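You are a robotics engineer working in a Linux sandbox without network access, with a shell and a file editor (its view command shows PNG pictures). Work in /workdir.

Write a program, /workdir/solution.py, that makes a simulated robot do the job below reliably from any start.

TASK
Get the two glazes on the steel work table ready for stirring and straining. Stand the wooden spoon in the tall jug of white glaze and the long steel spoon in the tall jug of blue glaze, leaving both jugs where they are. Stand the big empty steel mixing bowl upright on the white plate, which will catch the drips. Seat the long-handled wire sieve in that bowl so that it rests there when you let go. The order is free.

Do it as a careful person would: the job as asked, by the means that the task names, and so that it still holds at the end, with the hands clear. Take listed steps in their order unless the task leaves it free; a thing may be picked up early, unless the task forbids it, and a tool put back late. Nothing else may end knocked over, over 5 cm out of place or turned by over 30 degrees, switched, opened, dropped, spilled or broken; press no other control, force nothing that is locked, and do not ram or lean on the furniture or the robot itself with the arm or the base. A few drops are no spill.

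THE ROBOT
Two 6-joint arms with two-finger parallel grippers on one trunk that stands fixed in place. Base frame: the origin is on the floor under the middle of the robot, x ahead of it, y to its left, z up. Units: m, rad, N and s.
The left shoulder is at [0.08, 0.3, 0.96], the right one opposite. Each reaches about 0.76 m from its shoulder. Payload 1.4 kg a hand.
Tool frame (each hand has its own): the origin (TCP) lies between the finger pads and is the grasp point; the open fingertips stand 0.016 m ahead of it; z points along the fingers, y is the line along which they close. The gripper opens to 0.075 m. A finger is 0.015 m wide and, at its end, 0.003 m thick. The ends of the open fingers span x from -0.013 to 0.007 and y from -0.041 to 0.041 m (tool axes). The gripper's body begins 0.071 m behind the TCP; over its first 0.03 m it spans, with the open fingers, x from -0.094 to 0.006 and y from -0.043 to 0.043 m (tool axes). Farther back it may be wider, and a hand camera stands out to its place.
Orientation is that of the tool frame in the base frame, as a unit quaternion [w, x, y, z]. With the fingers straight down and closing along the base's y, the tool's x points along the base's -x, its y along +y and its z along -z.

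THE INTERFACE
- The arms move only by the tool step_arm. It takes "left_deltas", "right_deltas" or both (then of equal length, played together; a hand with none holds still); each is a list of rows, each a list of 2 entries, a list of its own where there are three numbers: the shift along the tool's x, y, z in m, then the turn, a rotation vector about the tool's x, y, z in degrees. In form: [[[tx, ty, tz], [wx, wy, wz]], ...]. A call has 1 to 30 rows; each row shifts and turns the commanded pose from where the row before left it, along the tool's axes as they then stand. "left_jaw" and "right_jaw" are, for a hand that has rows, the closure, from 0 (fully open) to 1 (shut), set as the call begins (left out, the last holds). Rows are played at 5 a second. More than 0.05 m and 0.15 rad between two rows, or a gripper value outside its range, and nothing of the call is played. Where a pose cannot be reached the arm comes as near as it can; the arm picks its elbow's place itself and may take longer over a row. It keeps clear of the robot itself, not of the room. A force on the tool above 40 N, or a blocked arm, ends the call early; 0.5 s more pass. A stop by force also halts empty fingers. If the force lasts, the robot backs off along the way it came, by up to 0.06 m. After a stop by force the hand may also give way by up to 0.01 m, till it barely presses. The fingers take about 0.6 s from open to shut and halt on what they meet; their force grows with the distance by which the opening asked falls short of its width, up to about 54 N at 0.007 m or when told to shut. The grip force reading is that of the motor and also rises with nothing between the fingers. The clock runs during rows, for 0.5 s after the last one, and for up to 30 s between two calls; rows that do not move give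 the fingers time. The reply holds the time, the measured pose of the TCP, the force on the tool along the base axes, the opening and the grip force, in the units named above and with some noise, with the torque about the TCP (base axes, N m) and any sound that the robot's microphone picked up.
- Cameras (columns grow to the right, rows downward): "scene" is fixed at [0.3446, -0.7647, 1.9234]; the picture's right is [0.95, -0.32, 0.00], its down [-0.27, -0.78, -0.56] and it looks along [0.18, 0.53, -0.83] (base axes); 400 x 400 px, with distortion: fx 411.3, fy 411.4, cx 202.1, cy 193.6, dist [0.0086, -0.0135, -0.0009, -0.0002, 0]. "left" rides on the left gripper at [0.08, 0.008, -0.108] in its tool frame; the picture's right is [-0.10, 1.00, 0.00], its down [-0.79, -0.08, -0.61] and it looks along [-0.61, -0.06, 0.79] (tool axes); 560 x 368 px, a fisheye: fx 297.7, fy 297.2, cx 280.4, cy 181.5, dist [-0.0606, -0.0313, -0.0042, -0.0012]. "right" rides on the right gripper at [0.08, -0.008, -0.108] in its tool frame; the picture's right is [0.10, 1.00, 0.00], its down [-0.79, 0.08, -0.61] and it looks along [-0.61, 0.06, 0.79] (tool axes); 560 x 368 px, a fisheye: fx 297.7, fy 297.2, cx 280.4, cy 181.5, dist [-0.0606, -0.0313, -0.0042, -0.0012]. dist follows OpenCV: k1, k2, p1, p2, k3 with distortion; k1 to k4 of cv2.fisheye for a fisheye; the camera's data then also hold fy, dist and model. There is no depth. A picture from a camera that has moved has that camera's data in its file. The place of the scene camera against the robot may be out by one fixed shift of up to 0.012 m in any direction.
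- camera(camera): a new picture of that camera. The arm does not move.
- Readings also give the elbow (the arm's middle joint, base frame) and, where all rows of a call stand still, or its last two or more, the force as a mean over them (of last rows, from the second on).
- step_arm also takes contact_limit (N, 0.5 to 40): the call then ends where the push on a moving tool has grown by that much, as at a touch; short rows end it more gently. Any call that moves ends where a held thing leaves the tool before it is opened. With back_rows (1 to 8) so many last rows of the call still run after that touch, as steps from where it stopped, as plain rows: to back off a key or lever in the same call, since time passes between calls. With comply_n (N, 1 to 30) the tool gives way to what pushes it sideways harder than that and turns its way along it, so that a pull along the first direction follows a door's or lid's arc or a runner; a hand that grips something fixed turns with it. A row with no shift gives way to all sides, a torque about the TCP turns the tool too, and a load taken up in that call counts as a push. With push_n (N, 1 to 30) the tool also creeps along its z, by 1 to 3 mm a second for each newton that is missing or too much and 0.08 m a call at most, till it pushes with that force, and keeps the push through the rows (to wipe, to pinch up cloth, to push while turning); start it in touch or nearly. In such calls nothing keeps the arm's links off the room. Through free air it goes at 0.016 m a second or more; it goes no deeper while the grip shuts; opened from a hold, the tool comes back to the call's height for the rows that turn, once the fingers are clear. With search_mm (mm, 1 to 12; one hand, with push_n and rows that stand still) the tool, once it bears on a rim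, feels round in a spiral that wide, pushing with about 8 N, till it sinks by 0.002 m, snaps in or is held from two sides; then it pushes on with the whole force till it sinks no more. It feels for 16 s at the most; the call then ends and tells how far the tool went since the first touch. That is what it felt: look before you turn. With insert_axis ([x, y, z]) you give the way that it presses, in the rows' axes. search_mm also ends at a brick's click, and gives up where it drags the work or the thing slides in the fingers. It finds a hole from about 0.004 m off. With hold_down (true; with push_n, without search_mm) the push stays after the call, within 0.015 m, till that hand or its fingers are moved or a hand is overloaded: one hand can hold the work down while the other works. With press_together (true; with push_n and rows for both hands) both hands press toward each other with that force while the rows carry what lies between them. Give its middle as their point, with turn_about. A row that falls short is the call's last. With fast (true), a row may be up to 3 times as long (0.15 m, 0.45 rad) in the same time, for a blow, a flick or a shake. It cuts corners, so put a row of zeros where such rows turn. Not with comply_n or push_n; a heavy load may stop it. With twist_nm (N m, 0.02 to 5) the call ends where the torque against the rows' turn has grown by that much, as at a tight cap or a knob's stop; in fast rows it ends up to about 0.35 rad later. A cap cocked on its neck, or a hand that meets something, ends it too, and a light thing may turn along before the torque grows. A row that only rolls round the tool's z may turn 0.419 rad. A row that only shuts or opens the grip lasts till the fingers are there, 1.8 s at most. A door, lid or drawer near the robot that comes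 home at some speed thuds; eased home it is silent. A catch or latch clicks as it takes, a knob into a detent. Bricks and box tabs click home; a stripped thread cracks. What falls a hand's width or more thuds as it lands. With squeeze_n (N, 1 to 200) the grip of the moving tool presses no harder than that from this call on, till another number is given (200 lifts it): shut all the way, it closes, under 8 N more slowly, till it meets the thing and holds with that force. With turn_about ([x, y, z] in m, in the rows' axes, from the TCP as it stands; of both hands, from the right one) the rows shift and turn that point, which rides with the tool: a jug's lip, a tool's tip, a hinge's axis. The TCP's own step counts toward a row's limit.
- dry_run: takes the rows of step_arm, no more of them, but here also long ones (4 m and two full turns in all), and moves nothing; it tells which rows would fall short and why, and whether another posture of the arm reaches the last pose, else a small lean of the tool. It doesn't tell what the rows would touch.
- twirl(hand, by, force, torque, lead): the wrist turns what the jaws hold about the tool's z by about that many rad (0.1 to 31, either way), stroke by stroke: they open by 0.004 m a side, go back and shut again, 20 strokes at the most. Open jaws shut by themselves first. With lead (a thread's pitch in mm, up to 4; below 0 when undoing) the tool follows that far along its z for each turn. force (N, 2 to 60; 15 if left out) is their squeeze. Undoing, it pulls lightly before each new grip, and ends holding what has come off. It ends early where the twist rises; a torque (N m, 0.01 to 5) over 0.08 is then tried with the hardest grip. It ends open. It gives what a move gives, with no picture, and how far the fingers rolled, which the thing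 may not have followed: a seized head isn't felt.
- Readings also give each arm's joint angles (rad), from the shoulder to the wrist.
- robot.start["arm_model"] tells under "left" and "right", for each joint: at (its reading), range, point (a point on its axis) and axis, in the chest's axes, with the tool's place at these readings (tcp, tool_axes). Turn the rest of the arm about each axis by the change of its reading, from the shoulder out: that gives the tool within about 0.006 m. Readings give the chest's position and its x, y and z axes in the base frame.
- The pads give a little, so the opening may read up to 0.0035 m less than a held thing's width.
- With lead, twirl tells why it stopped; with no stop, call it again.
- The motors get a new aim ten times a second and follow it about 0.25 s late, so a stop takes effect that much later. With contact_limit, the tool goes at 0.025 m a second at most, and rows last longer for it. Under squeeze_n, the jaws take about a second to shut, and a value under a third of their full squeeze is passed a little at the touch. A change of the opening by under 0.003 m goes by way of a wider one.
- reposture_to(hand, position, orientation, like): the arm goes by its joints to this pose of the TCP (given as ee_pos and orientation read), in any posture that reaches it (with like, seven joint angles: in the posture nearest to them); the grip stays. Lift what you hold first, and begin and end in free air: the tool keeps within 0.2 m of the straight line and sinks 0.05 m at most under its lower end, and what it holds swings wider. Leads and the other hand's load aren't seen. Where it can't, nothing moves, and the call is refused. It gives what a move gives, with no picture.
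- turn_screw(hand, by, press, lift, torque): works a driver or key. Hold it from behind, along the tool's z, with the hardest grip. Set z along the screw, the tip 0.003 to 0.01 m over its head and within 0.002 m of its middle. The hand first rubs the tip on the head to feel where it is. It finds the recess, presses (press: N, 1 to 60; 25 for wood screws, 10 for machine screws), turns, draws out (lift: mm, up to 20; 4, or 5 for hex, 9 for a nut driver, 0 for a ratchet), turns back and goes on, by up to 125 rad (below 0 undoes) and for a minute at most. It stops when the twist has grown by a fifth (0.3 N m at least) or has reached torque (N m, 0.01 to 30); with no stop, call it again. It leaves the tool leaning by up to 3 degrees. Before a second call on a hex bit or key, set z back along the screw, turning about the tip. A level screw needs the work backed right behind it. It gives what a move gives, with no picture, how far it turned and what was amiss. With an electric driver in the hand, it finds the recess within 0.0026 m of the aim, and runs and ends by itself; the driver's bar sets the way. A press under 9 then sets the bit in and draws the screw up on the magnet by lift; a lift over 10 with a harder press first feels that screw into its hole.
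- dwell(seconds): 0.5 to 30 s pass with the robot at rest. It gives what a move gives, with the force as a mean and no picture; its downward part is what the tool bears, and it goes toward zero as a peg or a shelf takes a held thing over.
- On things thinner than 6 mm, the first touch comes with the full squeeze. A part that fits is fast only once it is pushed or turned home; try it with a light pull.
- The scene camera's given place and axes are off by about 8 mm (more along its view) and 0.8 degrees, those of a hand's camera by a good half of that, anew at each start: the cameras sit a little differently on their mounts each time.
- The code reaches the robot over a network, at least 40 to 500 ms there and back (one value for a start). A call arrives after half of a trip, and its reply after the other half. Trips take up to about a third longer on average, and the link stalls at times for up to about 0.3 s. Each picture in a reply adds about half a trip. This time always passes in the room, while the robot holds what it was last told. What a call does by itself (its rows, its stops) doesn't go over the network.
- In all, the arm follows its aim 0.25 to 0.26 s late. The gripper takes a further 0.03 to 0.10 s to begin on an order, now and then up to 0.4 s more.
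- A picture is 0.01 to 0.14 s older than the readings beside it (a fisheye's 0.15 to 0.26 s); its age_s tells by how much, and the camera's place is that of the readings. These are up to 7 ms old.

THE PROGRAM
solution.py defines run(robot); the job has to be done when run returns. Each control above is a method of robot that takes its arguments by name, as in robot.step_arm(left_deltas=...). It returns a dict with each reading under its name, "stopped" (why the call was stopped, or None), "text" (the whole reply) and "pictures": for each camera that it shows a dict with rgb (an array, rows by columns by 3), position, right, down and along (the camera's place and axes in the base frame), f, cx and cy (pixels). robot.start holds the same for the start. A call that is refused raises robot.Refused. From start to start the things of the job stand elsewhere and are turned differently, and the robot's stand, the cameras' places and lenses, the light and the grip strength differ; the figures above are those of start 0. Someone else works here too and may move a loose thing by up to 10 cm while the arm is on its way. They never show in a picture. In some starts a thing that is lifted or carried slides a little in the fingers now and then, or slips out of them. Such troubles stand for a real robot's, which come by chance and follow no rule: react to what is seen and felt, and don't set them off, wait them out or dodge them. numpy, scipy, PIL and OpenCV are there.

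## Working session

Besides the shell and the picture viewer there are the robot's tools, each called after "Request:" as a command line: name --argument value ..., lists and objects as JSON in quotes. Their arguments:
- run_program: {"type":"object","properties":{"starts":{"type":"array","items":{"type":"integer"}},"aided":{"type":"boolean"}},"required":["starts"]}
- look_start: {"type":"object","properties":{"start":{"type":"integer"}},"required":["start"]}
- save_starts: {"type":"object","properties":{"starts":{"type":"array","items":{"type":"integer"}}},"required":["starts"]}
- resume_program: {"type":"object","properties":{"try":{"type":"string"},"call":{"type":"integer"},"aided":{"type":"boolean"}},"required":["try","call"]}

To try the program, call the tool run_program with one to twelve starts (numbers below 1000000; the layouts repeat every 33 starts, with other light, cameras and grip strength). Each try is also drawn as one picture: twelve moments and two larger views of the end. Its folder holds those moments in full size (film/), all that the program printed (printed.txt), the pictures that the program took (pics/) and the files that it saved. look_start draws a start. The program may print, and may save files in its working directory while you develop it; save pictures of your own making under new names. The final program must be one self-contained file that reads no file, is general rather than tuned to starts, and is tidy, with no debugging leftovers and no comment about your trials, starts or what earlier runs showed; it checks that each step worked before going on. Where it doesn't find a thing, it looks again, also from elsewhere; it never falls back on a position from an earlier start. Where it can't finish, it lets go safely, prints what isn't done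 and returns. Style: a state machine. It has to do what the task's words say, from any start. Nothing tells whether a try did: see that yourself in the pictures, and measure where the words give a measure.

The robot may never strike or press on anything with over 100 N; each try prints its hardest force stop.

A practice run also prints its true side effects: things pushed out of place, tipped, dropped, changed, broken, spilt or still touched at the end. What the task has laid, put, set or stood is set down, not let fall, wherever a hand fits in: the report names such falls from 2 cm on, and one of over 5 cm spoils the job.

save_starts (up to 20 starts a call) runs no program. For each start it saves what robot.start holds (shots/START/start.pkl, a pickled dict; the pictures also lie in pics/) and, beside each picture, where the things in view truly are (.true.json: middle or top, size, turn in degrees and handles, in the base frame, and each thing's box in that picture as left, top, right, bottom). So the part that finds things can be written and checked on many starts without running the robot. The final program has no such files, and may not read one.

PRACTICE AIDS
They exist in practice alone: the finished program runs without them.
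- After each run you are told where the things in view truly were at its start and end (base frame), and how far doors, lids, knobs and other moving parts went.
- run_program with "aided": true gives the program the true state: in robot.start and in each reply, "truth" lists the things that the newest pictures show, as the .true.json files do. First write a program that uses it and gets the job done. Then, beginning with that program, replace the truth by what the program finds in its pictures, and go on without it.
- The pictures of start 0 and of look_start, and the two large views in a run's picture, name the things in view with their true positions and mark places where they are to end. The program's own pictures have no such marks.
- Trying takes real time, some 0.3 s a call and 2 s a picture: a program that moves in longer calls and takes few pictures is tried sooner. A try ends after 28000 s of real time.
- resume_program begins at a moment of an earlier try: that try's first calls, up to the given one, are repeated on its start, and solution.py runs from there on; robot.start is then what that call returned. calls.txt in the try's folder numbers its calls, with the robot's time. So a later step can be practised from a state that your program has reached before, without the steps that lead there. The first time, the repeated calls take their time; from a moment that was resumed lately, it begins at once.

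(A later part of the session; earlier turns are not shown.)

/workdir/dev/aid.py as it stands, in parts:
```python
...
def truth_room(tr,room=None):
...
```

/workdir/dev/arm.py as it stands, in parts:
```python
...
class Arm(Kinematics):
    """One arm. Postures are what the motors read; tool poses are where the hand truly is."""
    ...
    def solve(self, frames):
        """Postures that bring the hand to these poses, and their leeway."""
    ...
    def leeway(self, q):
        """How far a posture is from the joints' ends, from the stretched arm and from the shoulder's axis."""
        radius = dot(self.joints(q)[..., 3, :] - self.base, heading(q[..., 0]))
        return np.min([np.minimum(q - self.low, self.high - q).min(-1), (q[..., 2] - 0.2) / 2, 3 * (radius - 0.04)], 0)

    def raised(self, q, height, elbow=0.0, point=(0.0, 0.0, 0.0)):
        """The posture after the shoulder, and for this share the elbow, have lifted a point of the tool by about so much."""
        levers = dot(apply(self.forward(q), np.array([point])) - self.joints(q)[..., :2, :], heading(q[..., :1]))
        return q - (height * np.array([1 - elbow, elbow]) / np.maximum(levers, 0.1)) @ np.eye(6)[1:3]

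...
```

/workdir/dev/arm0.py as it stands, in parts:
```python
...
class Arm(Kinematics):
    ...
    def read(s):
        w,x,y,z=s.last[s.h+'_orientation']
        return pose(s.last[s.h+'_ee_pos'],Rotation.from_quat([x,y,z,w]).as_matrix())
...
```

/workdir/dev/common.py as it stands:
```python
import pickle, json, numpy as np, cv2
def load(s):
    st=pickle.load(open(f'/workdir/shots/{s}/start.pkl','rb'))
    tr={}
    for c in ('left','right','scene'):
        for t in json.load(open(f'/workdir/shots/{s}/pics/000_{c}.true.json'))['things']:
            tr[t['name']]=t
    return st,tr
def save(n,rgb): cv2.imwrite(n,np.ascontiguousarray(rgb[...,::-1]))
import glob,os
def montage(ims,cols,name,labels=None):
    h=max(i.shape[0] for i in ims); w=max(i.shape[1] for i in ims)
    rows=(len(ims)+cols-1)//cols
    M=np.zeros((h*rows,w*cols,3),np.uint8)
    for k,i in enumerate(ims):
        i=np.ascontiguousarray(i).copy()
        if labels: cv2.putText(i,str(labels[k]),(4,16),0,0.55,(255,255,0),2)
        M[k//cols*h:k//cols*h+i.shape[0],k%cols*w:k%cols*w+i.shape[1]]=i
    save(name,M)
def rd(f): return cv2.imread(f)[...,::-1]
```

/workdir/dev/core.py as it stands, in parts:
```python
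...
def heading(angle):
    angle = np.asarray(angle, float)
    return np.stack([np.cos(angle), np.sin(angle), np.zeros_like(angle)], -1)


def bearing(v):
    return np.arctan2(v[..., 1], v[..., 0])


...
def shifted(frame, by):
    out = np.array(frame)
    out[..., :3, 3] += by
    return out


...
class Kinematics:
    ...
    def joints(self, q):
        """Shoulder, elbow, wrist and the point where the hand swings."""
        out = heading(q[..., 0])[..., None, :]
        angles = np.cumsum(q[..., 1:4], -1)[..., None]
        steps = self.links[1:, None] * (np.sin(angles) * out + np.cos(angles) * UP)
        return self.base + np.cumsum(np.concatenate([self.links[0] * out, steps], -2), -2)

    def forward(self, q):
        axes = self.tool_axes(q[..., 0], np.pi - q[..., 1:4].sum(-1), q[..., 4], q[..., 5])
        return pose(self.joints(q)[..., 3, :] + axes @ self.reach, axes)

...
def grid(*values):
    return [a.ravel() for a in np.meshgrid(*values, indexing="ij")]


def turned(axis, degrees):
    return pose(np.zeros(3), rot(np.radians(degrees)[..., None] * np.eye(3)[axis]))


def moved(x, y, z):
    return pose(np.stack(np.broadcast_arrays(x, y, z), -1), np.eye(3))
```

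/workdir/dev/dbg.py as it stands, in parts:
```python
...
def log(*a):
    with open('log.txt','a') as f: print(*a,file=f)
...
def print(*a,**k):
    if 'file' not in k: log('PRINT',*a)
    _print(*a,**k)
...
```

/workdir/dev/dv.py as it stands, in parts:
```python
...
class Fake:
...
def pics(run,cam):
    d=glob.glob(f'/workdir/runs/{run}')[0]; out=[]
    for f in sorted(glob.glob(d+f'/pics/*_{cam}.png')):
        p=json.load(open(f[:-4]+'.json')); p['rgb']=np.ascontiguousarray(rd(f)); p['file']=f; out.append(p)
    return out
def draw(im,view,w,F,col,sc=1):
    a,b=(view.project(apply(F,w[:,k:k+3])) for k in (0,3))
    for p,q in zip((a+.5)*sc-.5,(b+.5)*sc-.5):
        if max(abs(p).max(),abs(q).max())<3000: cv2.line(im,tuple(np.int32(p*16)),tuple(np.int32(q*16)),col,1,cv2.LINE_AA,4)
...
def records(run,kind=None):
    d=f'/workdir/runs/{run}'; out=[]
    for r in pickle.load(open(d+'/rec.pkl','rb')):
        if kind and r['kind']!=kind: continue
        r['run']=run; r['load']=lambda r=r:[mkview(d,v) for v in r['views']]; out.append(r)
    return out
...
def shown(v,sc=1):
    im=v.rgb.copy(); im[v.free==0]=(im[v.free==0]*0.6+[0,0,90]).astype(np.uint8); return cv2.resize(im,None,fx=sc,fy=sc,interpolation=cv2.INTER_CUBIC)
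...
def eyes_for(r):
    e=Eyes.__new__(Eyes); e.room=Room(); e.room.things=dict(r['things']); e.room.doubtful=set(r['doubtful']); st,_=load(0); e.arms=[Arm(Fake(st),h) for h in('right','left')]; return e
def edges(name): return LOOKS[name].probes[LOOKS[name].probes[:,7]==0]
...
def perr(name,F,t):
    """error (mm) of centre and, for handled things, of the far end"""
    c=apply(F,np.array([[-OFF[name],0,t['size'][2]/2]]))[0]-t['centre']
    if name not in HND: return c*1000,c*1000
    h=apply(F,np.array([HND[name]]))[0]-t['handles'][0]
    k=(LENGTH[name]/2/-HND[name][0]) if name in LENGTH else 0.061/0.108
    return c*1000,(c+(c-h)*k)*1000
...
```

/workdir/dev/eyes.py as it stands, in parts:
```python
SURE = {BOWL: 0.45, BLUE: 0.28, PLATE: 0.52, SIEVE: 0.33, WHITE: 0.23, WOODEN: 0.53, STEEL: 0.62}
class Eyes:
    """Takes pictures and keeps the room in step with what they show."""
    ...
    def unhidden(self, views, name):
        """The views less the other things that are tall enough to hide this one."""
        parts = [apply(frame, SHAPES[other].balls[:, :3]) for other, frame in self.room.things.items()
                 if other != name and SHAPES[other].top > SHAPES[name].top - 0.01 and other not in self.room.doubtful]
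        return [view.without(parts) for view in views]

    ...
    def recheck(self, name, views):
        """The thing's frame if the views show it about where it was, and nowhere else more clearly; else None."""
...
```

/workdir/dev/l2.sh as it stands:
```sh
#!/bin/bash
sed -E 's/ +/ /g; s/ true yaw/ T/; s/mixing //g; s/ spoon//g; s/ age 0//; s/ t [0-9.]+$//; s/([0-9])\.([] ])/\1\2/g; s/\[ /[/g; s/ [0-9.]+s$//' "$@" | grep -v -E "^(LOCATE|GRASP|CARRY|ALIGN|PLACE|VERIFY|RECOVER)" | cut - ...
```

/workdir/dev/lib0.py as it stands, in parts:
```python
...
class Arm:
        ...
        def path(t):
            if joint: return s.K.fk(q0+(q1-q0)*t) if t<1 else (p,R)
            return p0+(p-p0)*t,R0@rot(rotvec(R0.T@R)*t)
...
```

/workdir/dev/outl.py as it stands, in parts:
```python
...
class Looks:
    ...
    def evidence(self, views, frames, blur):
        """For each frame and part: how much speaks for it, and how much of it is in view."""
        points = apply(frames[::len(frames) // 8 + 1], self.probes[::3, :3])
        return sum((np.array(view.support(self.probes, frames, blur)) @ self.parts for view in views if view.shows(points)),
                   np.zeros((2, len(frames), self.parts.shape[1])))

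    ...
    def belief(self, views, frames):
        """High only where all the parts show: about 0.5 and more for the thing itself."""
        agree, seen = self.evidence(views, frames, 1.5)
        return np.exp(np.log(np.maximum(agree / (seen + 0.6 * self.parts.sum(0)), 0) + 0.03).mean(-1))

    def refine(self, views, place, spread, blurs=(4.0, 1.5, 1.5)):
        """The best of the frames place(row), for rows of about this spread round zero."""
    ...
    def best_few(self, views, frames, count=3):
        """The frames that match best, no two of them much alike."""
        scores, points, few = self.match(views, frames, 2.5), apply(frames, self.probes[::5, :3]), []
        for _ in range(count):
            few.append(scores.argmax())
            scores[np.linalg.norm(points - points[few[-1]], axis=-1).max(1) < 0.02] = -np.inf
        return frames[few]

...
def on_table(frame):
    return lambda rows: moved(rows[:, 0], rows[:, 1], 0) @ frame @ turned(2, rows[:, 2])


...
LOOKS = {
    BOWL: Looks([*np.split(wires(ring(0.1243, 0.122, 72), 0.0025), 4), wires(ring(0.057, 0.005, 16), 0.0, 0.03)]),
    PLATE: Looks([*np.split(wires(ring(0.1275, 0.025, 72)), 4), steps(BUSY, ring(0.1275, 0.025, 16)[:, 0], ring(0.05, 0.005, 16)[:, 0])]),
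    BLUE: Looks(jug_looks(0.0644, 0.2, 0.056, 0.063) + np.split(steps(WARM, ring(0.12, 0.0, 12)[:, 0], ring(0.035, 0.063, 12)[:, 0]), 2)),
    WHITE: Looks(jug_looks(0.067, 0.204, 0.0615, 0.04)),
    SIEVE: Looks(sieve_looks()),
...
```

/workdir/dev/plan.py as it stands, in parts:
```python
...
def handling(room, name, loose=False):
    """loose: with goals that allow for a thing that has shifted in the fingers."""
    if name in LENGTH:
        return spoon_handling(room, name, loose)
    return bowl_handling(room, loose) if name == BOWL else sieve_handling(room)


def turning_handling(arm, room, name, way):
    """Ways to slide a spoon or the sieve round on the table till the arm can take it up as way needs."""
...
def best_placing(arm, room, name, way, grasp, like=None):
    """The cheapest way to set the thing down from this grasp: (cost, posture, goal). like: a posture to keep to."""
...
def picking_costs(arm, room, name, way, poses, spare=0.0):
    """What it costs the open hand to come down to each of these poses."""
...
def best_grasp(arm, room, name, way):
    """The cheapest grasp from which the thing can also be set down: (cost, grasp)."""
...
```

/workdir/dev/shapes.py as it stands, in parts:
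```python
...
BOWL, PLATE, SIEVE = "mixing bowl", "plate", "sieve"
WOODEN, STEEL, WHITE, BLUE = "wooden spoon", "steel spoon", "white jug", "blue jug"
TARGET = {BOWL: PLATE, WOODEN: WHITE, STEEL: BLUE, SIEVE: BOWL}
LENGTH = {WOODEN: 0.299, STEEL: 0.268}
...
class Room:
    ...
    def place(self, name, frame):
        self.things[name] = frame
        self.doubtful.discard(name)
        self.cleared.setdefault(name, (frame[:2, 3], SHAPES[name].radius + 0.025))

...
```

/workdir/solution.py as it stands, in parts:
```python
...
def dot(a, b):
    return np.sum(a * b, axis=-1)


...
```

```bash
cd /workdir/dev; export OMP_NUM_THREADS=1; ./l2.sh ../runs/013_start27/log.txt | grep -A12 -m1 "APPROACH steel"; grep "search steel" ../runs/013_start27/log.txt | head -1; cat > p3.py <<'E'
from dv import *
import sys
st,tr=load(27); room=truth_room(tr); R=Arm(Fake(st),'right')
room.place(BOWL,room.things[PLATE]@moved(0,0,.005))
del room.things[WOODEN]
print(room.things[STEEL],room.bottles)
way=handling(room,STEEL); t=turning_handling(R,room,STEEL,way)
print(len(t.goals),t.goal_costs[:10])
pc=picking_costs(R,room,STEEL,t,room.things[STEEL]@t.grasps); print(np.sort(pc)[:10], np.sort(R.solve(room.things[STEEL]@t.grasps)[1])[::-1][:10])
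print(best_grasp(R,room,STEEL,t)[0])
E
python p3.py; cat aid.py
```

```text
APPROACH steel call 172
 plan right TURN [-0.076 0 0.019] [0.5 0 -0.87] [-11 42 49 58 2 -4]
 recheck steel [83 150] 0.55 at [0.661 -0.402 0.9 ] yaw -4 tilt 0 ERR [-6 -1 -1] h [-6 -1 0] T -3 tilt 0
 grip 0.0 -> 0.0156 call 184
TURN steel call 184
 grip 0.036 -> 0.0356 call 187
 search steel True 0.85 at [0.536 -0.398 0.9 ] yaw 56 tilt 0 ERR [-8 -3 -1] h [-8 -1 0] T 58 tilt 0
APPROACH steel call 200
 plan right direct [-0.086 0 0.02 ] [0.26 -0 -0.97] [-32 41 53 85 13 95]
 recheck steel [91 114] 0.80 at [0.536 -0.399 0.9 ] yaw 58 tilt 0 ERR [-8 -4 -1] h [-7 -4 0] T 58 tilt 0
 grip 0.0 -> 0.0161 call 208
 over change inf [25 -18 109 8 -2 2]
 held steel 0.22 shift [-10 -1 -3] turn [1 6 1] open 0.0161 at [0.333 -0.177 1.276] yaw 26 tilt 124 ERR [-8 -9 5] h [-3 -7 9] T 25 tilt 133
  search steel spoon True 0.76 at [ 0.661 -0.401  0.9  ] yaw -3 tilt 0 ERR [-6.  0. -1.] h [-6.  0.  0.] true yaw -3 tilt 0 age 0 4.6s
[[ 1.    0.05  0.    0.67]
 [-0.05  1.    0.   -0.4 ]
 [ 0.    0.    1.    0.9 ]
 [ 0.    0.    0.    1.  ]] [array([[ 1.  ,  0.  ,  0.  ,  0.43],
       [ 0.  ,  1.  ,  0.  , -0.7 ],
       [ 0.  ,  0.  ,  1.  ,  0.9 ],
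       [ 0.  ,  0.  ,  0.  ,  1.  ]]), array([[ 1.  ,  0.  ,  0.  ,  0.44],
       [ 0.  ,  1.  ,  0.  , -0.75],
       [ 0.  ,  0.  ,  1.  ,  0.9 ],
       [ 0.  ,  0.  ,  0.  ,  1.  ]]), array([[ 1.  ,  0.  ,  0.  ,  0.43],
       [ 0.  ,  1.  ,  0.  , -0.8 ],
       [ 0.  ,  0.  ,  1.  ,  0.9 ],
       [ 0.  ,  0.  ,  0.  ,  1.  ]])]
60 [1.25 1.45 1.47  inf  inf 1.82 1.84  inf  inf 2.25]
[0.11 0.43 0.85 1.82 2.38 3.08 3.82  inf  inf  inf] [ 0.3   0.29  0.28  0.17  0.16  0.15  0.13  0.12 -0.88 -0.89]
2.2453664849643054
NAMES={'steel mixing bowl':(BOWL,0),'white plate':(PLATE,0),'sieve':(SIEVE,-0.061),'wooden spoon':(WOODEN,0),'serving spoon':(STEEL,0),'white glaze jug':(WHITE,0.0185),'blue glaze jug':(BLUE,0.0185)}
def truth_frame(t):
    n,off=NAMES[t['name']]
    z=t['foot_top_z'][0] if n==BOWL and t['tilt']<10 else TABLE
    return pose([*t['centre'][:2],z],rot([0,0,np.radians(t['yaw'])]))@moved(off,0,0)
def truth_room(tr,room=None):
    room=room or Room()
    for k,t in tr.items():
        if k in NAMES: room.place(NAMES[k][0],truth_frame(t))
    if not room.bottles and 'teal gel colour' in tr:
        c=np.array(tr['teal gel colour']['centre'])
        room.bottles=[moved(c[0]+dx,c[1]+dy,TABLE) for dx,dy in ((0,0),(.012,-.052),(0,-.104))]
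    return room
```

```bash
cd /workdir/dev; export OMP_NUM_THREADS=1; grep -E "over change|standing" ../runs/013_start27/log.txt | cut -c1-150; cat > p4.py <<'E'
from dv import *
import sys
for s in map(int,sys.argv[1:]) if sys.argv[1:] else range(33):
    st,tr=load(s); room=truth_room(tr); R=Arm(Fake(st),'right'); L=Arm(Fake(st),'left'); o=f'{s:2d}'
    if PLATE not in room.things: room.place(PLATE,moved(.465,.11,.9))
    for name in TARGET:
      if name not in room.things: o+=' | ?'; continue
      arm=L if name==SIEVE else R; o+=' | '+name[:3]
      for k in range(3):
        way=handling(room,name); c,g=best_grasp(arm,room,name,way); tag=''
        if c>2.5 and name!=BOWL:
            t=turning_handling(arm,room,name,way); c2,g2=best_grasp(arm,room,name,t)
            if c2+k+1<c: way,c,g,tag=t,c2,g2,'T'
        if g is None: o+=' NONE'; break
        c2,q,goal=best_placing(arm,room,name,way,g); o+=' %s%.1f'%(tag,c)
        if not tag: 
            if name in LENGTH: o+=' y%.0f sw%.0f'%(np.degrees(bearing(goal[:3,0])),np.degrees(q[4]))
            break
        room.place(name,goal)
      if g is None: continue
      if name==BOWL: room.place(BOWL,room.things[PLATE]@moved(0,0,.005))
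      elif name in LENGTH: room.place(name,room.things[TARGET[name]]@turned(2,np.degrees(bearing(goal[:3,2])-bearing(room.things[TARGET[name]][:3,0])))@moved(-0.0,0,0.009)@turned(1,108.0)@moved(-LENGTH[name]/2,0,-0.008))
    print(o,flush=True)
E
time python p4.py
```

```text
  over change inf [  50.   24.   60.   80.  -13. -102.] 0.4s
  over change 0.09 [  52.   23.   63.   78.  -18. -100.] 0.0s
  over change inf [ 25. -18. 109.   8.  -2.   2.] 0.2s
  over change 0.07 [ 25. -16. 111.   4.  -1.   2.] 0.0s
  standing steel spoon True 0.52 at [ 0.408 -0.142  1.037] yaw 19 tilt 81 ERR [-15. -10.  10.] h [-6. -7. 11.] true yaw 22 tilt 115 age 0
  over change inf [ -7.   3.  73.  87. -19.  54.] 0.3s
  over change 0.03 [ -7.   3.  74.  86. -19.  53.] 0.0s
  over change inf [ 16. -31. 147. -54. -20.  -7.] 0.4s
  over change 0.16 [ 16. -33. 143. -45. -21.  -6.] 0.0s
  over change 0.01 [ 15. -32. 143. -44. -20.  -6.] 0.0s
  standing wooden spoon True 0.82 at [ 0.412 -0.276  1.044] yaw -9 tilt 113 ERR [-8. -4.  5.] h [-7. -5.  5.] true yaw -9 tilt 119 age 0
 0 | mix 0.6 | woo 0.2 y-5 sw-28 | ste T1.8 0.4 y26 sw-3 | sie T0.9 0.0
 1 | mix 1.2 | woo 0.2 y5 sw-12 | ste T2.9 0.5 y26 sw-6 | sie 0.1
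 2 | mix 0.8 | woo 0.1 y5 sw-22 | ste T0.8 0.3 y26 sw-11 | sie 0.0
 3 | mix 0.6 | woo 0.2 y-5 sw-28 | ste T1.7 0.4 y26 sw-3 | sie 0.0
 4 | mix 0.6 | woo 0.2 y-5 sw-28 | ste T1.7 0.4 y26 sw-3 | sie T3.0 0.0
 5 | mix 0.8 | woo 0.6 y-5 sw-15 | ste T5.6 0.5 y26 sw1 | sie 0.0
 6 | mix 0.6 | woo 0.2 y-5 sw-28 | ste T1.7 0.4 y26 sw-3 | sie 0.0
 7 | mix 0.6 | woo 0.2 y-5 sw-28 | ste T1.8 0.4 y26 sw-3 | sie 0.0
 8 | mix 0.6 | woo 0.2 y-5 sw-28 | ste T1.7 0.4 y26 sw-3 | sie T2.4 0.4
 9 | mix 0.6 | woo 0.2 y-5 sw-28 | ste T1.7 0.4 y26 sw-3 | sie 0.0
10 | mix 0.6 | woo 0.2 y-5 sw-28 | ste T1.7 0.4 y26 sw-3 | sie 0.0
11 | mix 0.6 | woo 0.2 y-5 sw-28 | ste T1.7 0.4 y26 sw-3 | sie T0.4 0.0
12 | mix 0.6 | woo 0.2 y-5 sw-28 | ste T1.8 0.4 y26 sw-3 | sie 0.0
13 | mix 0.8 | woo 0.1 y5 sw-22 | ste T0.8 0.3 y26 sw-11 | sie T0.4 0.0
14 | mix 1.2 | woo 0.2 y5 sw-12 | ste T2.9 0.5 y26 sw-6 | sie 0.0
15 | mix 0.6 | woo 0.2 y-5 sw-28 | ste T1.7 0.4 y26 sw-3 | sie 0.0
16 | mix 0.6 | woo 0.2 y-5 sw-28 | ste T1.7 0.4 y26 sw-3 | sie T0.4 0.0
17 | mix 0.6 | woo 0.2 y-5 sw-28 | ste T1.7 0.4 y26 sw-3 | sie 0.0
18 | mix 0.6 | woo 0.2 y-5 sw-28 | ste T1.8 0.4 y26 sw-3 | sie 0.0
19 | mix 0.6 | woo 0.2 y-5 sw-28 | ste T1.7 0.4 y26 sw-3 | sie T0.4 0.0
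20 | mix 0.6 | woo 0.2 y-5 sw-28 | ste T1.7 0.4 y26 sw-3 | sie 0.0
21 | mix 0.6 | woo 0.2 y-5 sw-28 | ste T1.8 0.4 y26 sw-3 | sie T0.4 0.0
22 | mix 0.8 | woo 0.1 y5 sw-22 | ste T0.8 0.3 y26 sw-11 | sie T1.6 0.0
23 | mix 0.6 | woo 0.2 y-5 sw-28 | ste T1.7 0.4 y26 sw-3 | sie T2.9 0.7
24 | mix 1.2 | woo 0.2 y5 sw-12 | ste T2.9 0.5 y26 sw-6 | sie 0.0
25 | mix 0.8 | woo 0.1 y5 sw-22 | ste T0.8 0.3 y26 sw-11 | sie 0.0
26 | mix 0.6 | woo 0.2 y-5 sw-28 | ste T1.7 0.4 y26 sw-3 | sie T1.1 0.0
27 | mix 0.6 | woo 0.7 y35 sw52 | ste T5.5 0.3 y16 sw-15 | sie 0.0
28 | mix 0.6 | woo 0.2 y-5 sw-28 | ste T1.7 0.4 y26 sw-3 | sie 0.0
29 | mix 0.2 | woo 0.7 y35 sw52 | ste T1.3 0.3 y16 sw-18 | sie T0.6 0.0
30 | mix 0.6 | woo 0.2 y-5 sw-28 | ste T1.7 0.4 y26 sw-3 | sie 0.0
31 | mix 0.6 | woo 0.2 y-5 sw-28 | ste T1.7 0.4 y26 sw-3 | sie T1.1 0.0
32 | mix 2.2 | woo 0.1 y15 sw-30 | ste T1.6 0.3 y36 sw-12 | sie 0.1
real	1m34.858s
user	1m32.345s
sys	0m2.467s
```

```bash
cd /workdir/dev; export OMP_NUM_THREADS=1; cat > p3.py <<'E'
from dv import *
st,tr=load(27); room=truth_room(tr); R=Arm(Fake(st),'right')
way=handling(room,WOODEN)
for q in ([16,-31,147,-54,-20,-7],[15,-32,143,-44,-20,-6],[26,-22,136,-50,-29,-11],[-22,-18,134,-61,52,28]):
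    q=np.radians(q)
    for h in (0,0.235,0.265):
        p=way.raised(R,q,h); print(np.degrees(p).round(), 'r %.3f'%dot(R.joints(p)[3]-R.base,heading(p[0])), R.forward(p)[:3,3], '%.2f'%R.leeway(p))
print(np.degrees(R.low),np.degrees(R.high),R.links,R.base)
E
python p3.py; cat ../runs/015_start0/printed.txt | cut -c1-200 | head -60
```

```text
[ 16. -31. 147. -54. -20.  -7.] r 0.176 [ 0.4  -0.27  1.14] 0.25
[ 16. -53. 132. -54. -20.  -7.] r 0.090 [ 0.27 -0.31  1.35] 0.15
[ 16. -55. 130. -54. -20.  -7.] r 0.073 [ 0.24 -0.31  1.37] 0.10
[ 15. -32. 143. -44. -20.  -6.] r 0.184 [ 0.41 -0.27  1.14] 0.32
[ 15. -53. 128. -44. -20.  -6.] r 0.093 [ 0.28 -0.3   1.35] 0.16
[ 15. -55. 127. -44. -20.  -6.] r 0.075 [ 0.25 -0.31  1.37] 0.10
[ 26. -22. 136. -50. -29. -11.] r 0.218 [ 0.43 -0.22  1.16] 0.42
[ 26. -42. 121. -50. -29. -11.] r 0.129 [ 0.31 -0.28  1.37] 0.27
[ 26. -44. 119. -50. -29. -11.] r 0.111 [ 0.29 -0.29  1.39] 0.21
[-22. -18. 134. -61.  52.  28.] r 0.226 [ 0.41 -0.29  1.16] 0.23
[-22. -41. 116. -61.  52.  28.] r 0.112 [ 0.27 -0.23  1.37] 0.21
[-22. -43. 114. -61.  52.  28.] r 0.089 [ 0.24 -0.22  1.39] 0.15
[-148.    -87.98  -11.76  -74.25  -88.   -118.01] [173.   118.02 161.24 101.75  88.   117.99] [0.02 0.26 0.25 0.07] [ 0.06 -0.3   0.96]
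```

```bash
cd /workdir/dev; export OMP_NUM_THREADS=1; sed -i 's/3 \* (radius - 0.04)/5 * (radius - 0.04)/' arm.py; python p4.py 27 29 32 0 5; cat > b_re.py <<'E'
from dv import *
import sys
RUNS=sorted(os.path.basename(d) for d in glob.glob('/workdir/runs/'+sys.argv[1]) if os.path.exists(d+'/rec.pkl'))
names=[{'s':STEEL,'w':WOODEN,'b':BOWL,'v':SIEVE,'p':PLATE,'W':WHITE,'B':BLUE}[c] for c in sys.argv[2]]
N=int(sys.argv[3]); rng=np.random.default_rng(1)
if len(sys.argv)>4: exec(open(sys.argv[4]).read())
for name in names:
  tot=collections.Counter(); t0=time.time()
  for run in RUNS:
    for r in records(run,'recheck'):
        if r['args'][0]!=name: continue
        vs=r['load'](); t=r['truth'][name]; last=r['things'][name]
        if np.linalg.norm(perr(name,last,t)[0][:2])>20: continue
        e=eyes_for(r); F=e.recheck(name,vs); o=f"{run[-7:]} {name[:5]} {r['n']} "+('FALSE-ALARM' if F is None else '%s %s'%(perr(name,last,t)[0][:2].round(),perr(name,F,t)[0][:2].round())); tot['alarm' if F is None else 'ok']+=1
        ref=last if F is None else F
        for i in range(N):
            d=rng.uniform(0.02,0.1)*heading(rng.uniform(0,7) if i else bearing(last[:3,0])+np.pi*rng.integers(2)); y=rng.uniform(-20,20)*(i%2)
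            e=eyes_for(r); e.room.things[name]=shifted(last,d)@turned(2,y); F=e.recheck(name,vs)
            k='seen' if F is None else 'fixed' if np.linalg.norm((F-ref)[:2,3])<0.008 else 'MISS'; tot[k]+=1
            if k=='MISS': o+=' MISS(%s,%.0f)'%(((F-ref)[:3,3]@last[:3,:2]*1000).round(),y)
        print(o.replace('. ',' ').replace('.]',']'),flush=True)
  print(name,dict(tot),'%.0fs'%(time.time()-t0))
E
python b_re.py '01[34]*' sw 4
```

```text
27 | mix 0.6 | woo 0.4 y-25 sw-52 | ste T2.1 0.3 y16 sw-15 | sie 0.0
29 | mix 0.2 | woo 0.4 y35 sw54 | ste T1.3 0.3 y26 sw2 | sie T0.6 0.0
32 | mix 2.2 | woo 0.1 y15 sw-30 | ste T1.6 0.3 y36 sw-12 | sie 0.0
 0 | mix 0.6 | woo 0.2 y-5 sw-28 | ste T1.8 0.4 y26 sw-3 | sie T0.9 0.0
 5 | mix 0.8 | woo 0.6 y-5 sw-15 | ste T5.6 0.5 y26 sw1 | sie 0.0
_start2 steel 208 [2 3] [2 6] MISS([21 98],0)
_start2 steel 233 [0 5] [2 4]
start27 steel 178 [-6  0] [-6 -1]
start27 steel 204 [-8 -3] [-8 -4]
start37 steel 164 [-8  2] [-3  4] MISS([-19  -7],-0) MISS([-13  -1],14)
start37 steel 189 [-8  4] [-5  4]
start38 steel 123 [-4 -1] [-1  1] MISS([13 98],4)
start38 steel 148 [-2  2] [-1  2] MISS([-34  -6],-13)
start38 steel 172 [-3  1] [-2 -1]
start60 steel 134 [-7  1] [-10   1]
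start60 steel 161 [-6  3] [-6 -4]
start65 steel 124 [-6 -1] [-10  -1] MISS([28 -1],-0)
start65 steel 177 [-1  1] [-1  3]
start65 steel 201 [-6 -0] [-5 -1] MISS([ -2 -24],-15) MISS([ -1 -12],-4)
steel spoon {'ok': 14, 'seen': 48, 'MISS': 8} 25s
_start2 woode 117 [-1  4] [-0  4]
_start2 woode 140 [-0  5] [-1 11]
_start2 woode 174 [-0  6] [ 0 11] MISS([-13   0],0)
start27 woode 81 [-8  4] [-3  1] MISS([47  1],-0) MISS([31  3],2)
start27 woode 109 [-9  3] [-3  2] MISS([40  1],-0) MISS([ 8 -1],2) MISS([18  5],7)
start27 woode 134 [-9  3] [-3  2] MISS([-66  -1],-0) MISS([-26  -1],-0) MISS([ 11 -15],-13)
start27 woode 162 [-8  3] [-3  3] MISS([-29  -0],-0) MISS([15 -5],-6)
start27 woode 282 [-8  3] [-3  1] MISS([-18  -0],0) MISS([-17  -1],0)
start27 woode 313 [-8  3] [-2  1] MISS([ 15 -10],-11)
start27 woode 342 [-9  3] [-3  1] MISS([24  1],-0)
start27 woode 373 [-8  3] [-3 -1]
_start5 woode 155 [-9  0] [0 1] MISS([  3 -22],-17) MISS([-43 -13],-17)
start38 woode 88 [-5  1] [-3  0]
start60 woode 88 [-10   4] [-4  1] MISS([16 38],18)
start65 woode 86 [-9  0] [-4  0] MISS([ 8 -2],-0)
wooden spoon {'ok': 15, 'seen': 41, 'MISS': 19} 29s
```

```bash
cd /workdir/dev; export OMP_NUM_THREADS=1; cat > r1.py <<'E'
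def recheck(self, name, views):
    looks, views, last = LOOKS[name], self.unhidden(views, name), self.room.things[name]
    x, y, yaw = grid(*[np.arange(-0.108, 0.11, 0.006)] * 2, np.arange(-21, 22, 7.0) if name in (*LENGTH, SIEVE) else (0.0,))
    guesses = looks.best_few(views, moved(x, y, 0) @ last @ turned(2, yaw), 3)
    def polish(frame):
        return looks.refine(views, on_table(frame), (0.006, 0.006, 2 if name in TARGET else 0.1))
    frames = [polish(frame) for frame in (last, *guesses)]
    if name in LENGTH:
        for frame in list(frames):
            slid = frame @ moved(np.arange(-0.1, 0.1, 0.003), 0, 0)
            frames.append(polish(slid[looks.belief(views, slid).argmax()]))
    frames=np.array(frames)
    agree, seen = looks.evidence(views, frames, 1.5).sum(-1)
    beliefs = looks.belief(views, frames)
    off = np.linalg.norm((frames - frames[0])[:, :3, 3], axis=1)
    LOG.append((name,agree[0]/seen[0],beliefs[0],max(beliefs[off>0.012],default=0),max(beliefs[off<=0.012])))
    if agree[0] < 0.6 * SURE[name] * seen[0] - 2 or (beliefs[off>0.012] > 1.1 * beliefs[0] + 0.02).any():
        return None
    return frames[0]
LOG=[]
Eyes.recheck=recheck
import atexit
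atexit.register(lambda:[print(l[0][:4],np.array(l[1:])) for l in LOG[::N+1]])
E
python b_re.py '01[34]*' sw 4 r1.py
```

```text
_start2 steel 208 [2 3] [2 6]
_start2 steel 233 [0 5] [2 4]
start27 steel 178 [-6  0] [-6 -1]
start27 steel 204 [-8 -3] [-8 -4]
start37 steel 164 [-8  2] [-3  4]
start37 steel 189 FALSE-ALARM
start38 steel 123 [-4 -1] [-1  1]
start38 steel 148 [-2  2] [-1  2]
start38 steel 172 [-3  1] [-2 -1]
start60 steel 134 [-7  1] [-10   1]
start60 steel 161 [-6  3] [-6 -4]
start65 steel 124 [-6 -1] [-10  -1] MISS([28 -1],-0)
start65 steel 177 [-1  1] [-1  3]
start65 steel 201 [-6 -0] [-5 -1]
steel spoon {'ok': 13, 'seen': 55, 'alarm': 1, 'MISS': 1} 71s
_start2 woode 117 [-1  4] [-0  4]
_start2 woode 140 [-0  5] [-1 11]
_start2 woode 174 [-0  6] [ 0 11]
start27 woode 81 [-8  4] [-3  1]
start27 woode 109 FALSE-ALARM
start27 woode 134 FALSE-ALARM
start27 woode 162 FALSE-ALARM
start27 woode 282 FALSE-ALARM
start27 woode 313 FALSE-ALARM
start27 woode 342 FALSE-ALARM
start27 woode 373 FALSE-ALARM
_start5 woode 155 [-9  0] [0 1]
start38 woode 88 [-5  1] [-3  0]
start60 woode 88 FALSE-ALARM
start65 woode 86 [-9  0] [-4  0] MISS([ 8 -2],-0)
wooden spoon {'ok': 7, 'seen': 59, 'alarm': 8, 'MISS': 1} 75s
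stee [1.03 0.63 0.33 0.63]
stee [1.01 0.68 0.   0.68]
stee [0.55 0.43 0.36 0.43]
stee [0.8  0.51 0.26 0.53]
stee [0.47 0.22 0.2  0.27]
stee [0.57 0.35 0.41 0.41]
stee [1.01 0.6  0.25 0.6 ]
stee [0.95 0.64 0.   0.65]
stee [1.06 0.7  0.   0.7 ]
stee [0.57 0.45 0.41 0.49]
stee [0.85 0.55 0.51 0.56]
stee [0.76 0.47 0.51 0.5 ]
stee [0.77 0.49 0.33 0.56]
stee [0.79 0.59 0.49 0.59]
wood [0.9  0.2  0.19 0.2 ]
wood [0.92 0.22 0.2  0.22]
wood [0.96 0.22 0.2  0.22]
wood [0.77 0.19 0.21 0.19]
wood [0.77 0.19 0.29 0.19]
wood [0.76 0.19 0.29 0.19]
wood [0.77 0.19 0.3  0.19]
wood [0.76 0.19 0.28 0.19]
wood [0.76 0.19 0.28 0.19]
wood [0.75 0.19 0.28 0.19]
wood [0.74 0.19 0.28 0.19]
wood [0.77 0.17 0.17 0.17]
wood [0.9  0.43 0.34 0.43]
wood [0.59 0.25 0.3  0.28]
wood [0.76 0.49 0.39 0.49]
```

```bash
cd /workdir/dev; export OMP_NUM_THREADS=1; cat > h5.py <<'E'
from dv import *
import sys
rows=[]
for a in sys.argv[1:]:
    run,n=a.split(':'); r=[r for r in records(run,'recheck') if r['n']==int(n)][0]; name=r['args'][0]; e=eyes_for(r); vs=e.unhidden(r['load'](),name); ims=[]
    for v in vs:
        im=shown(v); draw(im,v,edges(name),r['things'][name],(0,255,0)); ims.append(cv2.resize(im,None,fx=368/im.shape[0],fy=368/im.shape[0]))
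    rows.append(np.hstack(ims))
w=max(r.shape[1] for r in rows); cv2.imwrite('/tmp/o.png',np.vstack([np.pad(r,((0,0),(0,w-r.shape[1]),(0,0))) for r in rows])[...,::-1])
E
python h5.py 014_start38:88 013_start27:109 014_start37:189
```

```text
(no output)
```

View /tmp/o.png

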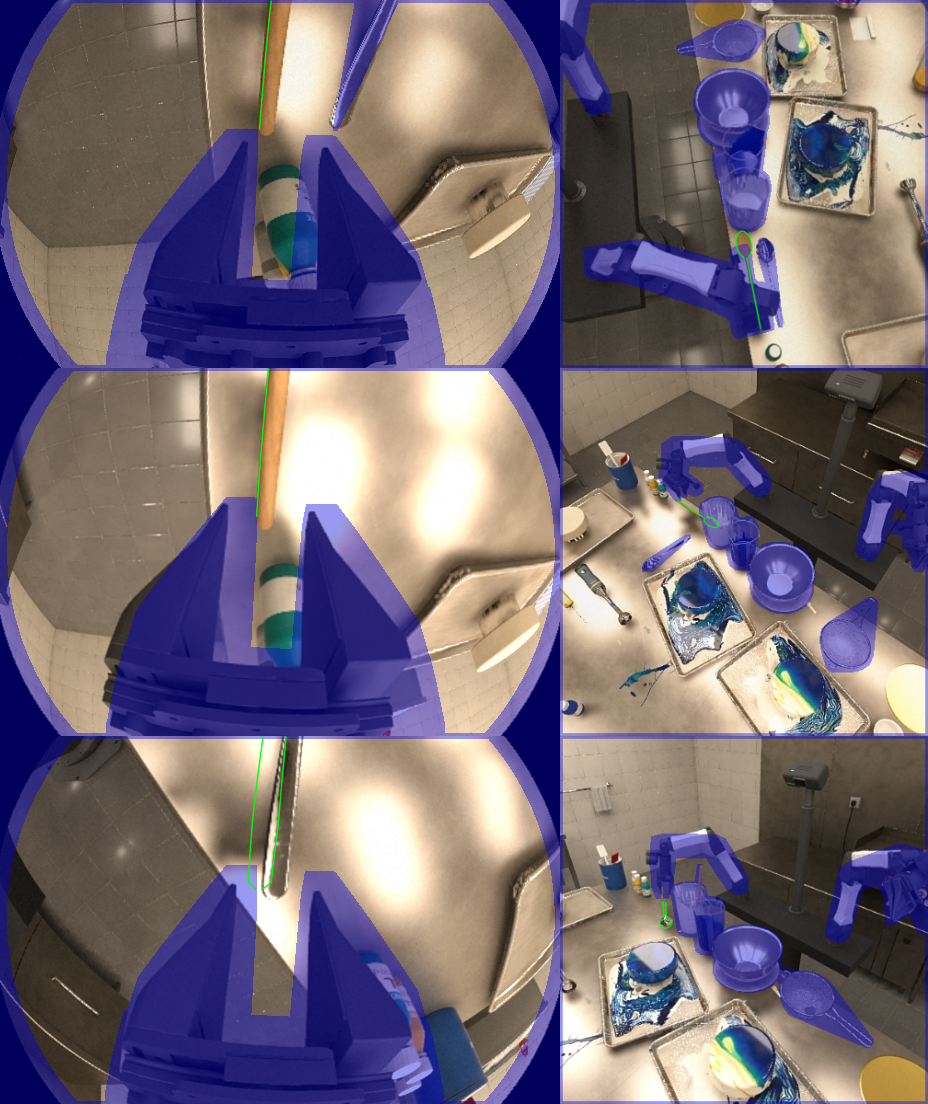

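```bash
cd /workdir/dev; export OMP_NUM_THREADS=1; cat > r2.py <<'E'
def visible(self, views, frames):
    agree, seen = self.evidence(views, frames, 1.5)
    weight = seen / (seen + 0.3 * self.parts.sum(0))
    return np.exp(dot(weight, np.log(np.maximum(agree / (seen + 1e-3), 0) + 0.03)) / (weight.sum(-1) + 1e-3)), weight.sum(-1)
def recheck(self, name, views):
    looks, views, last = LOOKS[name], self.unhidden(views, name), self.room.things[name]
    x, y = grid(*[np.arange(-0.108, 0.11, 0.006)] * 2)
    frames = np.array([looks.refine(views, on_table(frame), (0.006, 0.006, 2 if name in TARGET else 0.1))
                       for frame in (last, *looks.best_few(views, moved(x, y, 0) @ last, 2))])
    agree, seen = looks.evidence(views, frames, 1.5).sum(-1)
    match = agree / (seen + 0.3 * len(looks.probes))
    elsewhere = np.linalg.norm((frames - last)[:, :3, 3], axis=1) > 0.02
    b,w=visible(looks,views,frames[:1])
    old=agree[0] < 0.6 * SURE[name] * seen[0] - 2 or (elsewhere & (match > 1.15 * match[0] + 0.05)).any()
    LOG.append((name,b[0],w[0],old))
    return None if old else frames[0]
LOG=[]
Eyes.recheck=recheck
import atexit
def rep():
    for name in names:
        L=[(i%(N+1)==0,)+l[1:] for i,l in enumerate(LOG) if l[0]==name]
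        print(name,'TRUE',np.sort([l[1] for l in L if l[0]]),'\n  parts',np.sort([l[2] for l in L if l[0]]),'\n  PASSED',np.sort([l[1] for l in L if not l[0] and not l[3]]))
atexit.register(rep)
E
python b_re.py '01[34]*' swbvpWB 4 r2.py | grep -v "^.*start" 
```

```text
steel spoon {'ok': 14, 'seen': 48, 'MISS': 8} 29s
wooden spoon {'ok': 15, 'seen': 41, 'MISS': 19} 32s
mixing bowl {'ok': 24, 'seen': 77, 'fixed': 15, 'MISS': 4} 51s
sieve {'ok': 7, 'seen': 24, 'MISS': 4} 13s
plate {'alarm': 4, 'seen': 77, 'ok': 19, 'MISS': 3, 'fixed': 12} 35s
white jug {'ok': 11, 'seen': 38, 'fixed': 2, 'MISS': 4} 14s
blue jug {'ok': 8, 'seen': 29, 'MISS': 3} 11s
steel spoon TRUE [0.33 0.54 0.59 0.63 0.67 0.76 0.79 0.84 0.85 1.09 1.13 1.17 1.17 1.19] 
  parts [4.09 4.18 4.33 4.35 4.37 4.61 4.67 4.68 4.71 4.74 4.88 4.91 4.93 4.96] 
  PASSED [0.26 0.32 0.32 0.37 0.38 0.41 0.66 0.7 ]
wooden spoon TRUE [0.52 0.61 0.66 0.67 0.68 0.69 0.69 0.69 0.69 0.7  0.72 0.85 0.9  0.91 0.96] 
  parts [2.83 2.98 3.05 3.09 3.16 3.17 3.18 3.19 3.19 3.2  3.24 3.34 3.76 3.81 4.74] 
  PASSED [0.2  0.27 0.36 0.36 0.39 0.4  0.41 0.42 0.43 0.45 0.47 0.48 0.57 0.58 0.59 0.6  0.6  0.63 0.67]
mixing bowl TRUE [0.5  0.52 0.54 0.62 0.62 0.71 0.75 0.76 0.77 0.77 0.8  0.85 0.86 0.93 0.94 0.95 0.95 0.96 0.96 0.97 0.98 0.98 1.02 1.07] 
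  parts [3.92 4.01 4.02 4.03 4.03 4.03 4.03 4.03 4.03 4.03 4.03 4.04 4.04 4.04 4.07 4.09 4.1  4.11 4.12 4.12 4.19 4.22 4.27 4.27] 
  PASSED [0.42 0.43 0.45 0.48 0.52 0.75 0.79 0.83 0.89 0.9  0.9  0.91 0.91 0.93 0.94 0.96 0.98 1.   1.07]
sieve TRUE [0.41 0.43 0.46 0.48 0.51 0.59 0.75] 
  parts [2.38 2.49 2.51 2.53 2.54 2.55 2.55] 
  PASSED [0.2  0.32 0.35 0.46]
plate TRUE [0.23 0.23 0.32 0.32 0.35 0.37 0.43 0.52 0.54 0.57 0.58 0.58 1.01 1.08 1.1  1.1  1.1  1.11 1.28 1.38 1.41 1.41 1.44] 
  parts [1.14 1.14 1.14 1.24 1.24 1.29 1.29 1.3  1.34 1.34 1.41 1.48 3.41 3.45 3.6  3.63 3.76 3.83 3.87 3.9  3.96 4.04 4.05] 
  PASSED [0.22 0.32 0.45 0.47 0.49 0.5  0.59 0.97 1.   1.03 1.05 1.09 1.09 1.3  1.33]
white jug TRUE [0.12 0.22 0.24 0.29 0.31 0.31 0.31 0.42 0.63 0.66 0.66] 
  parts [2.59 2.59 2.67 2.75 2.75 2.79 2.81 2.81 3.15 3.16 3.16] 
  PASSED [0.16 0.19 0.3  0.3  0.36 0.63]
blue jug TRUE [0.2  0.26 0.27 0.27 0.3  0.39 0.45 0.63] 
  parts [2.45 2.49 3.88 4.42 4.42 4.56 4.57 4.79] 
  PASSED [0.24 0.29 0.55]
```

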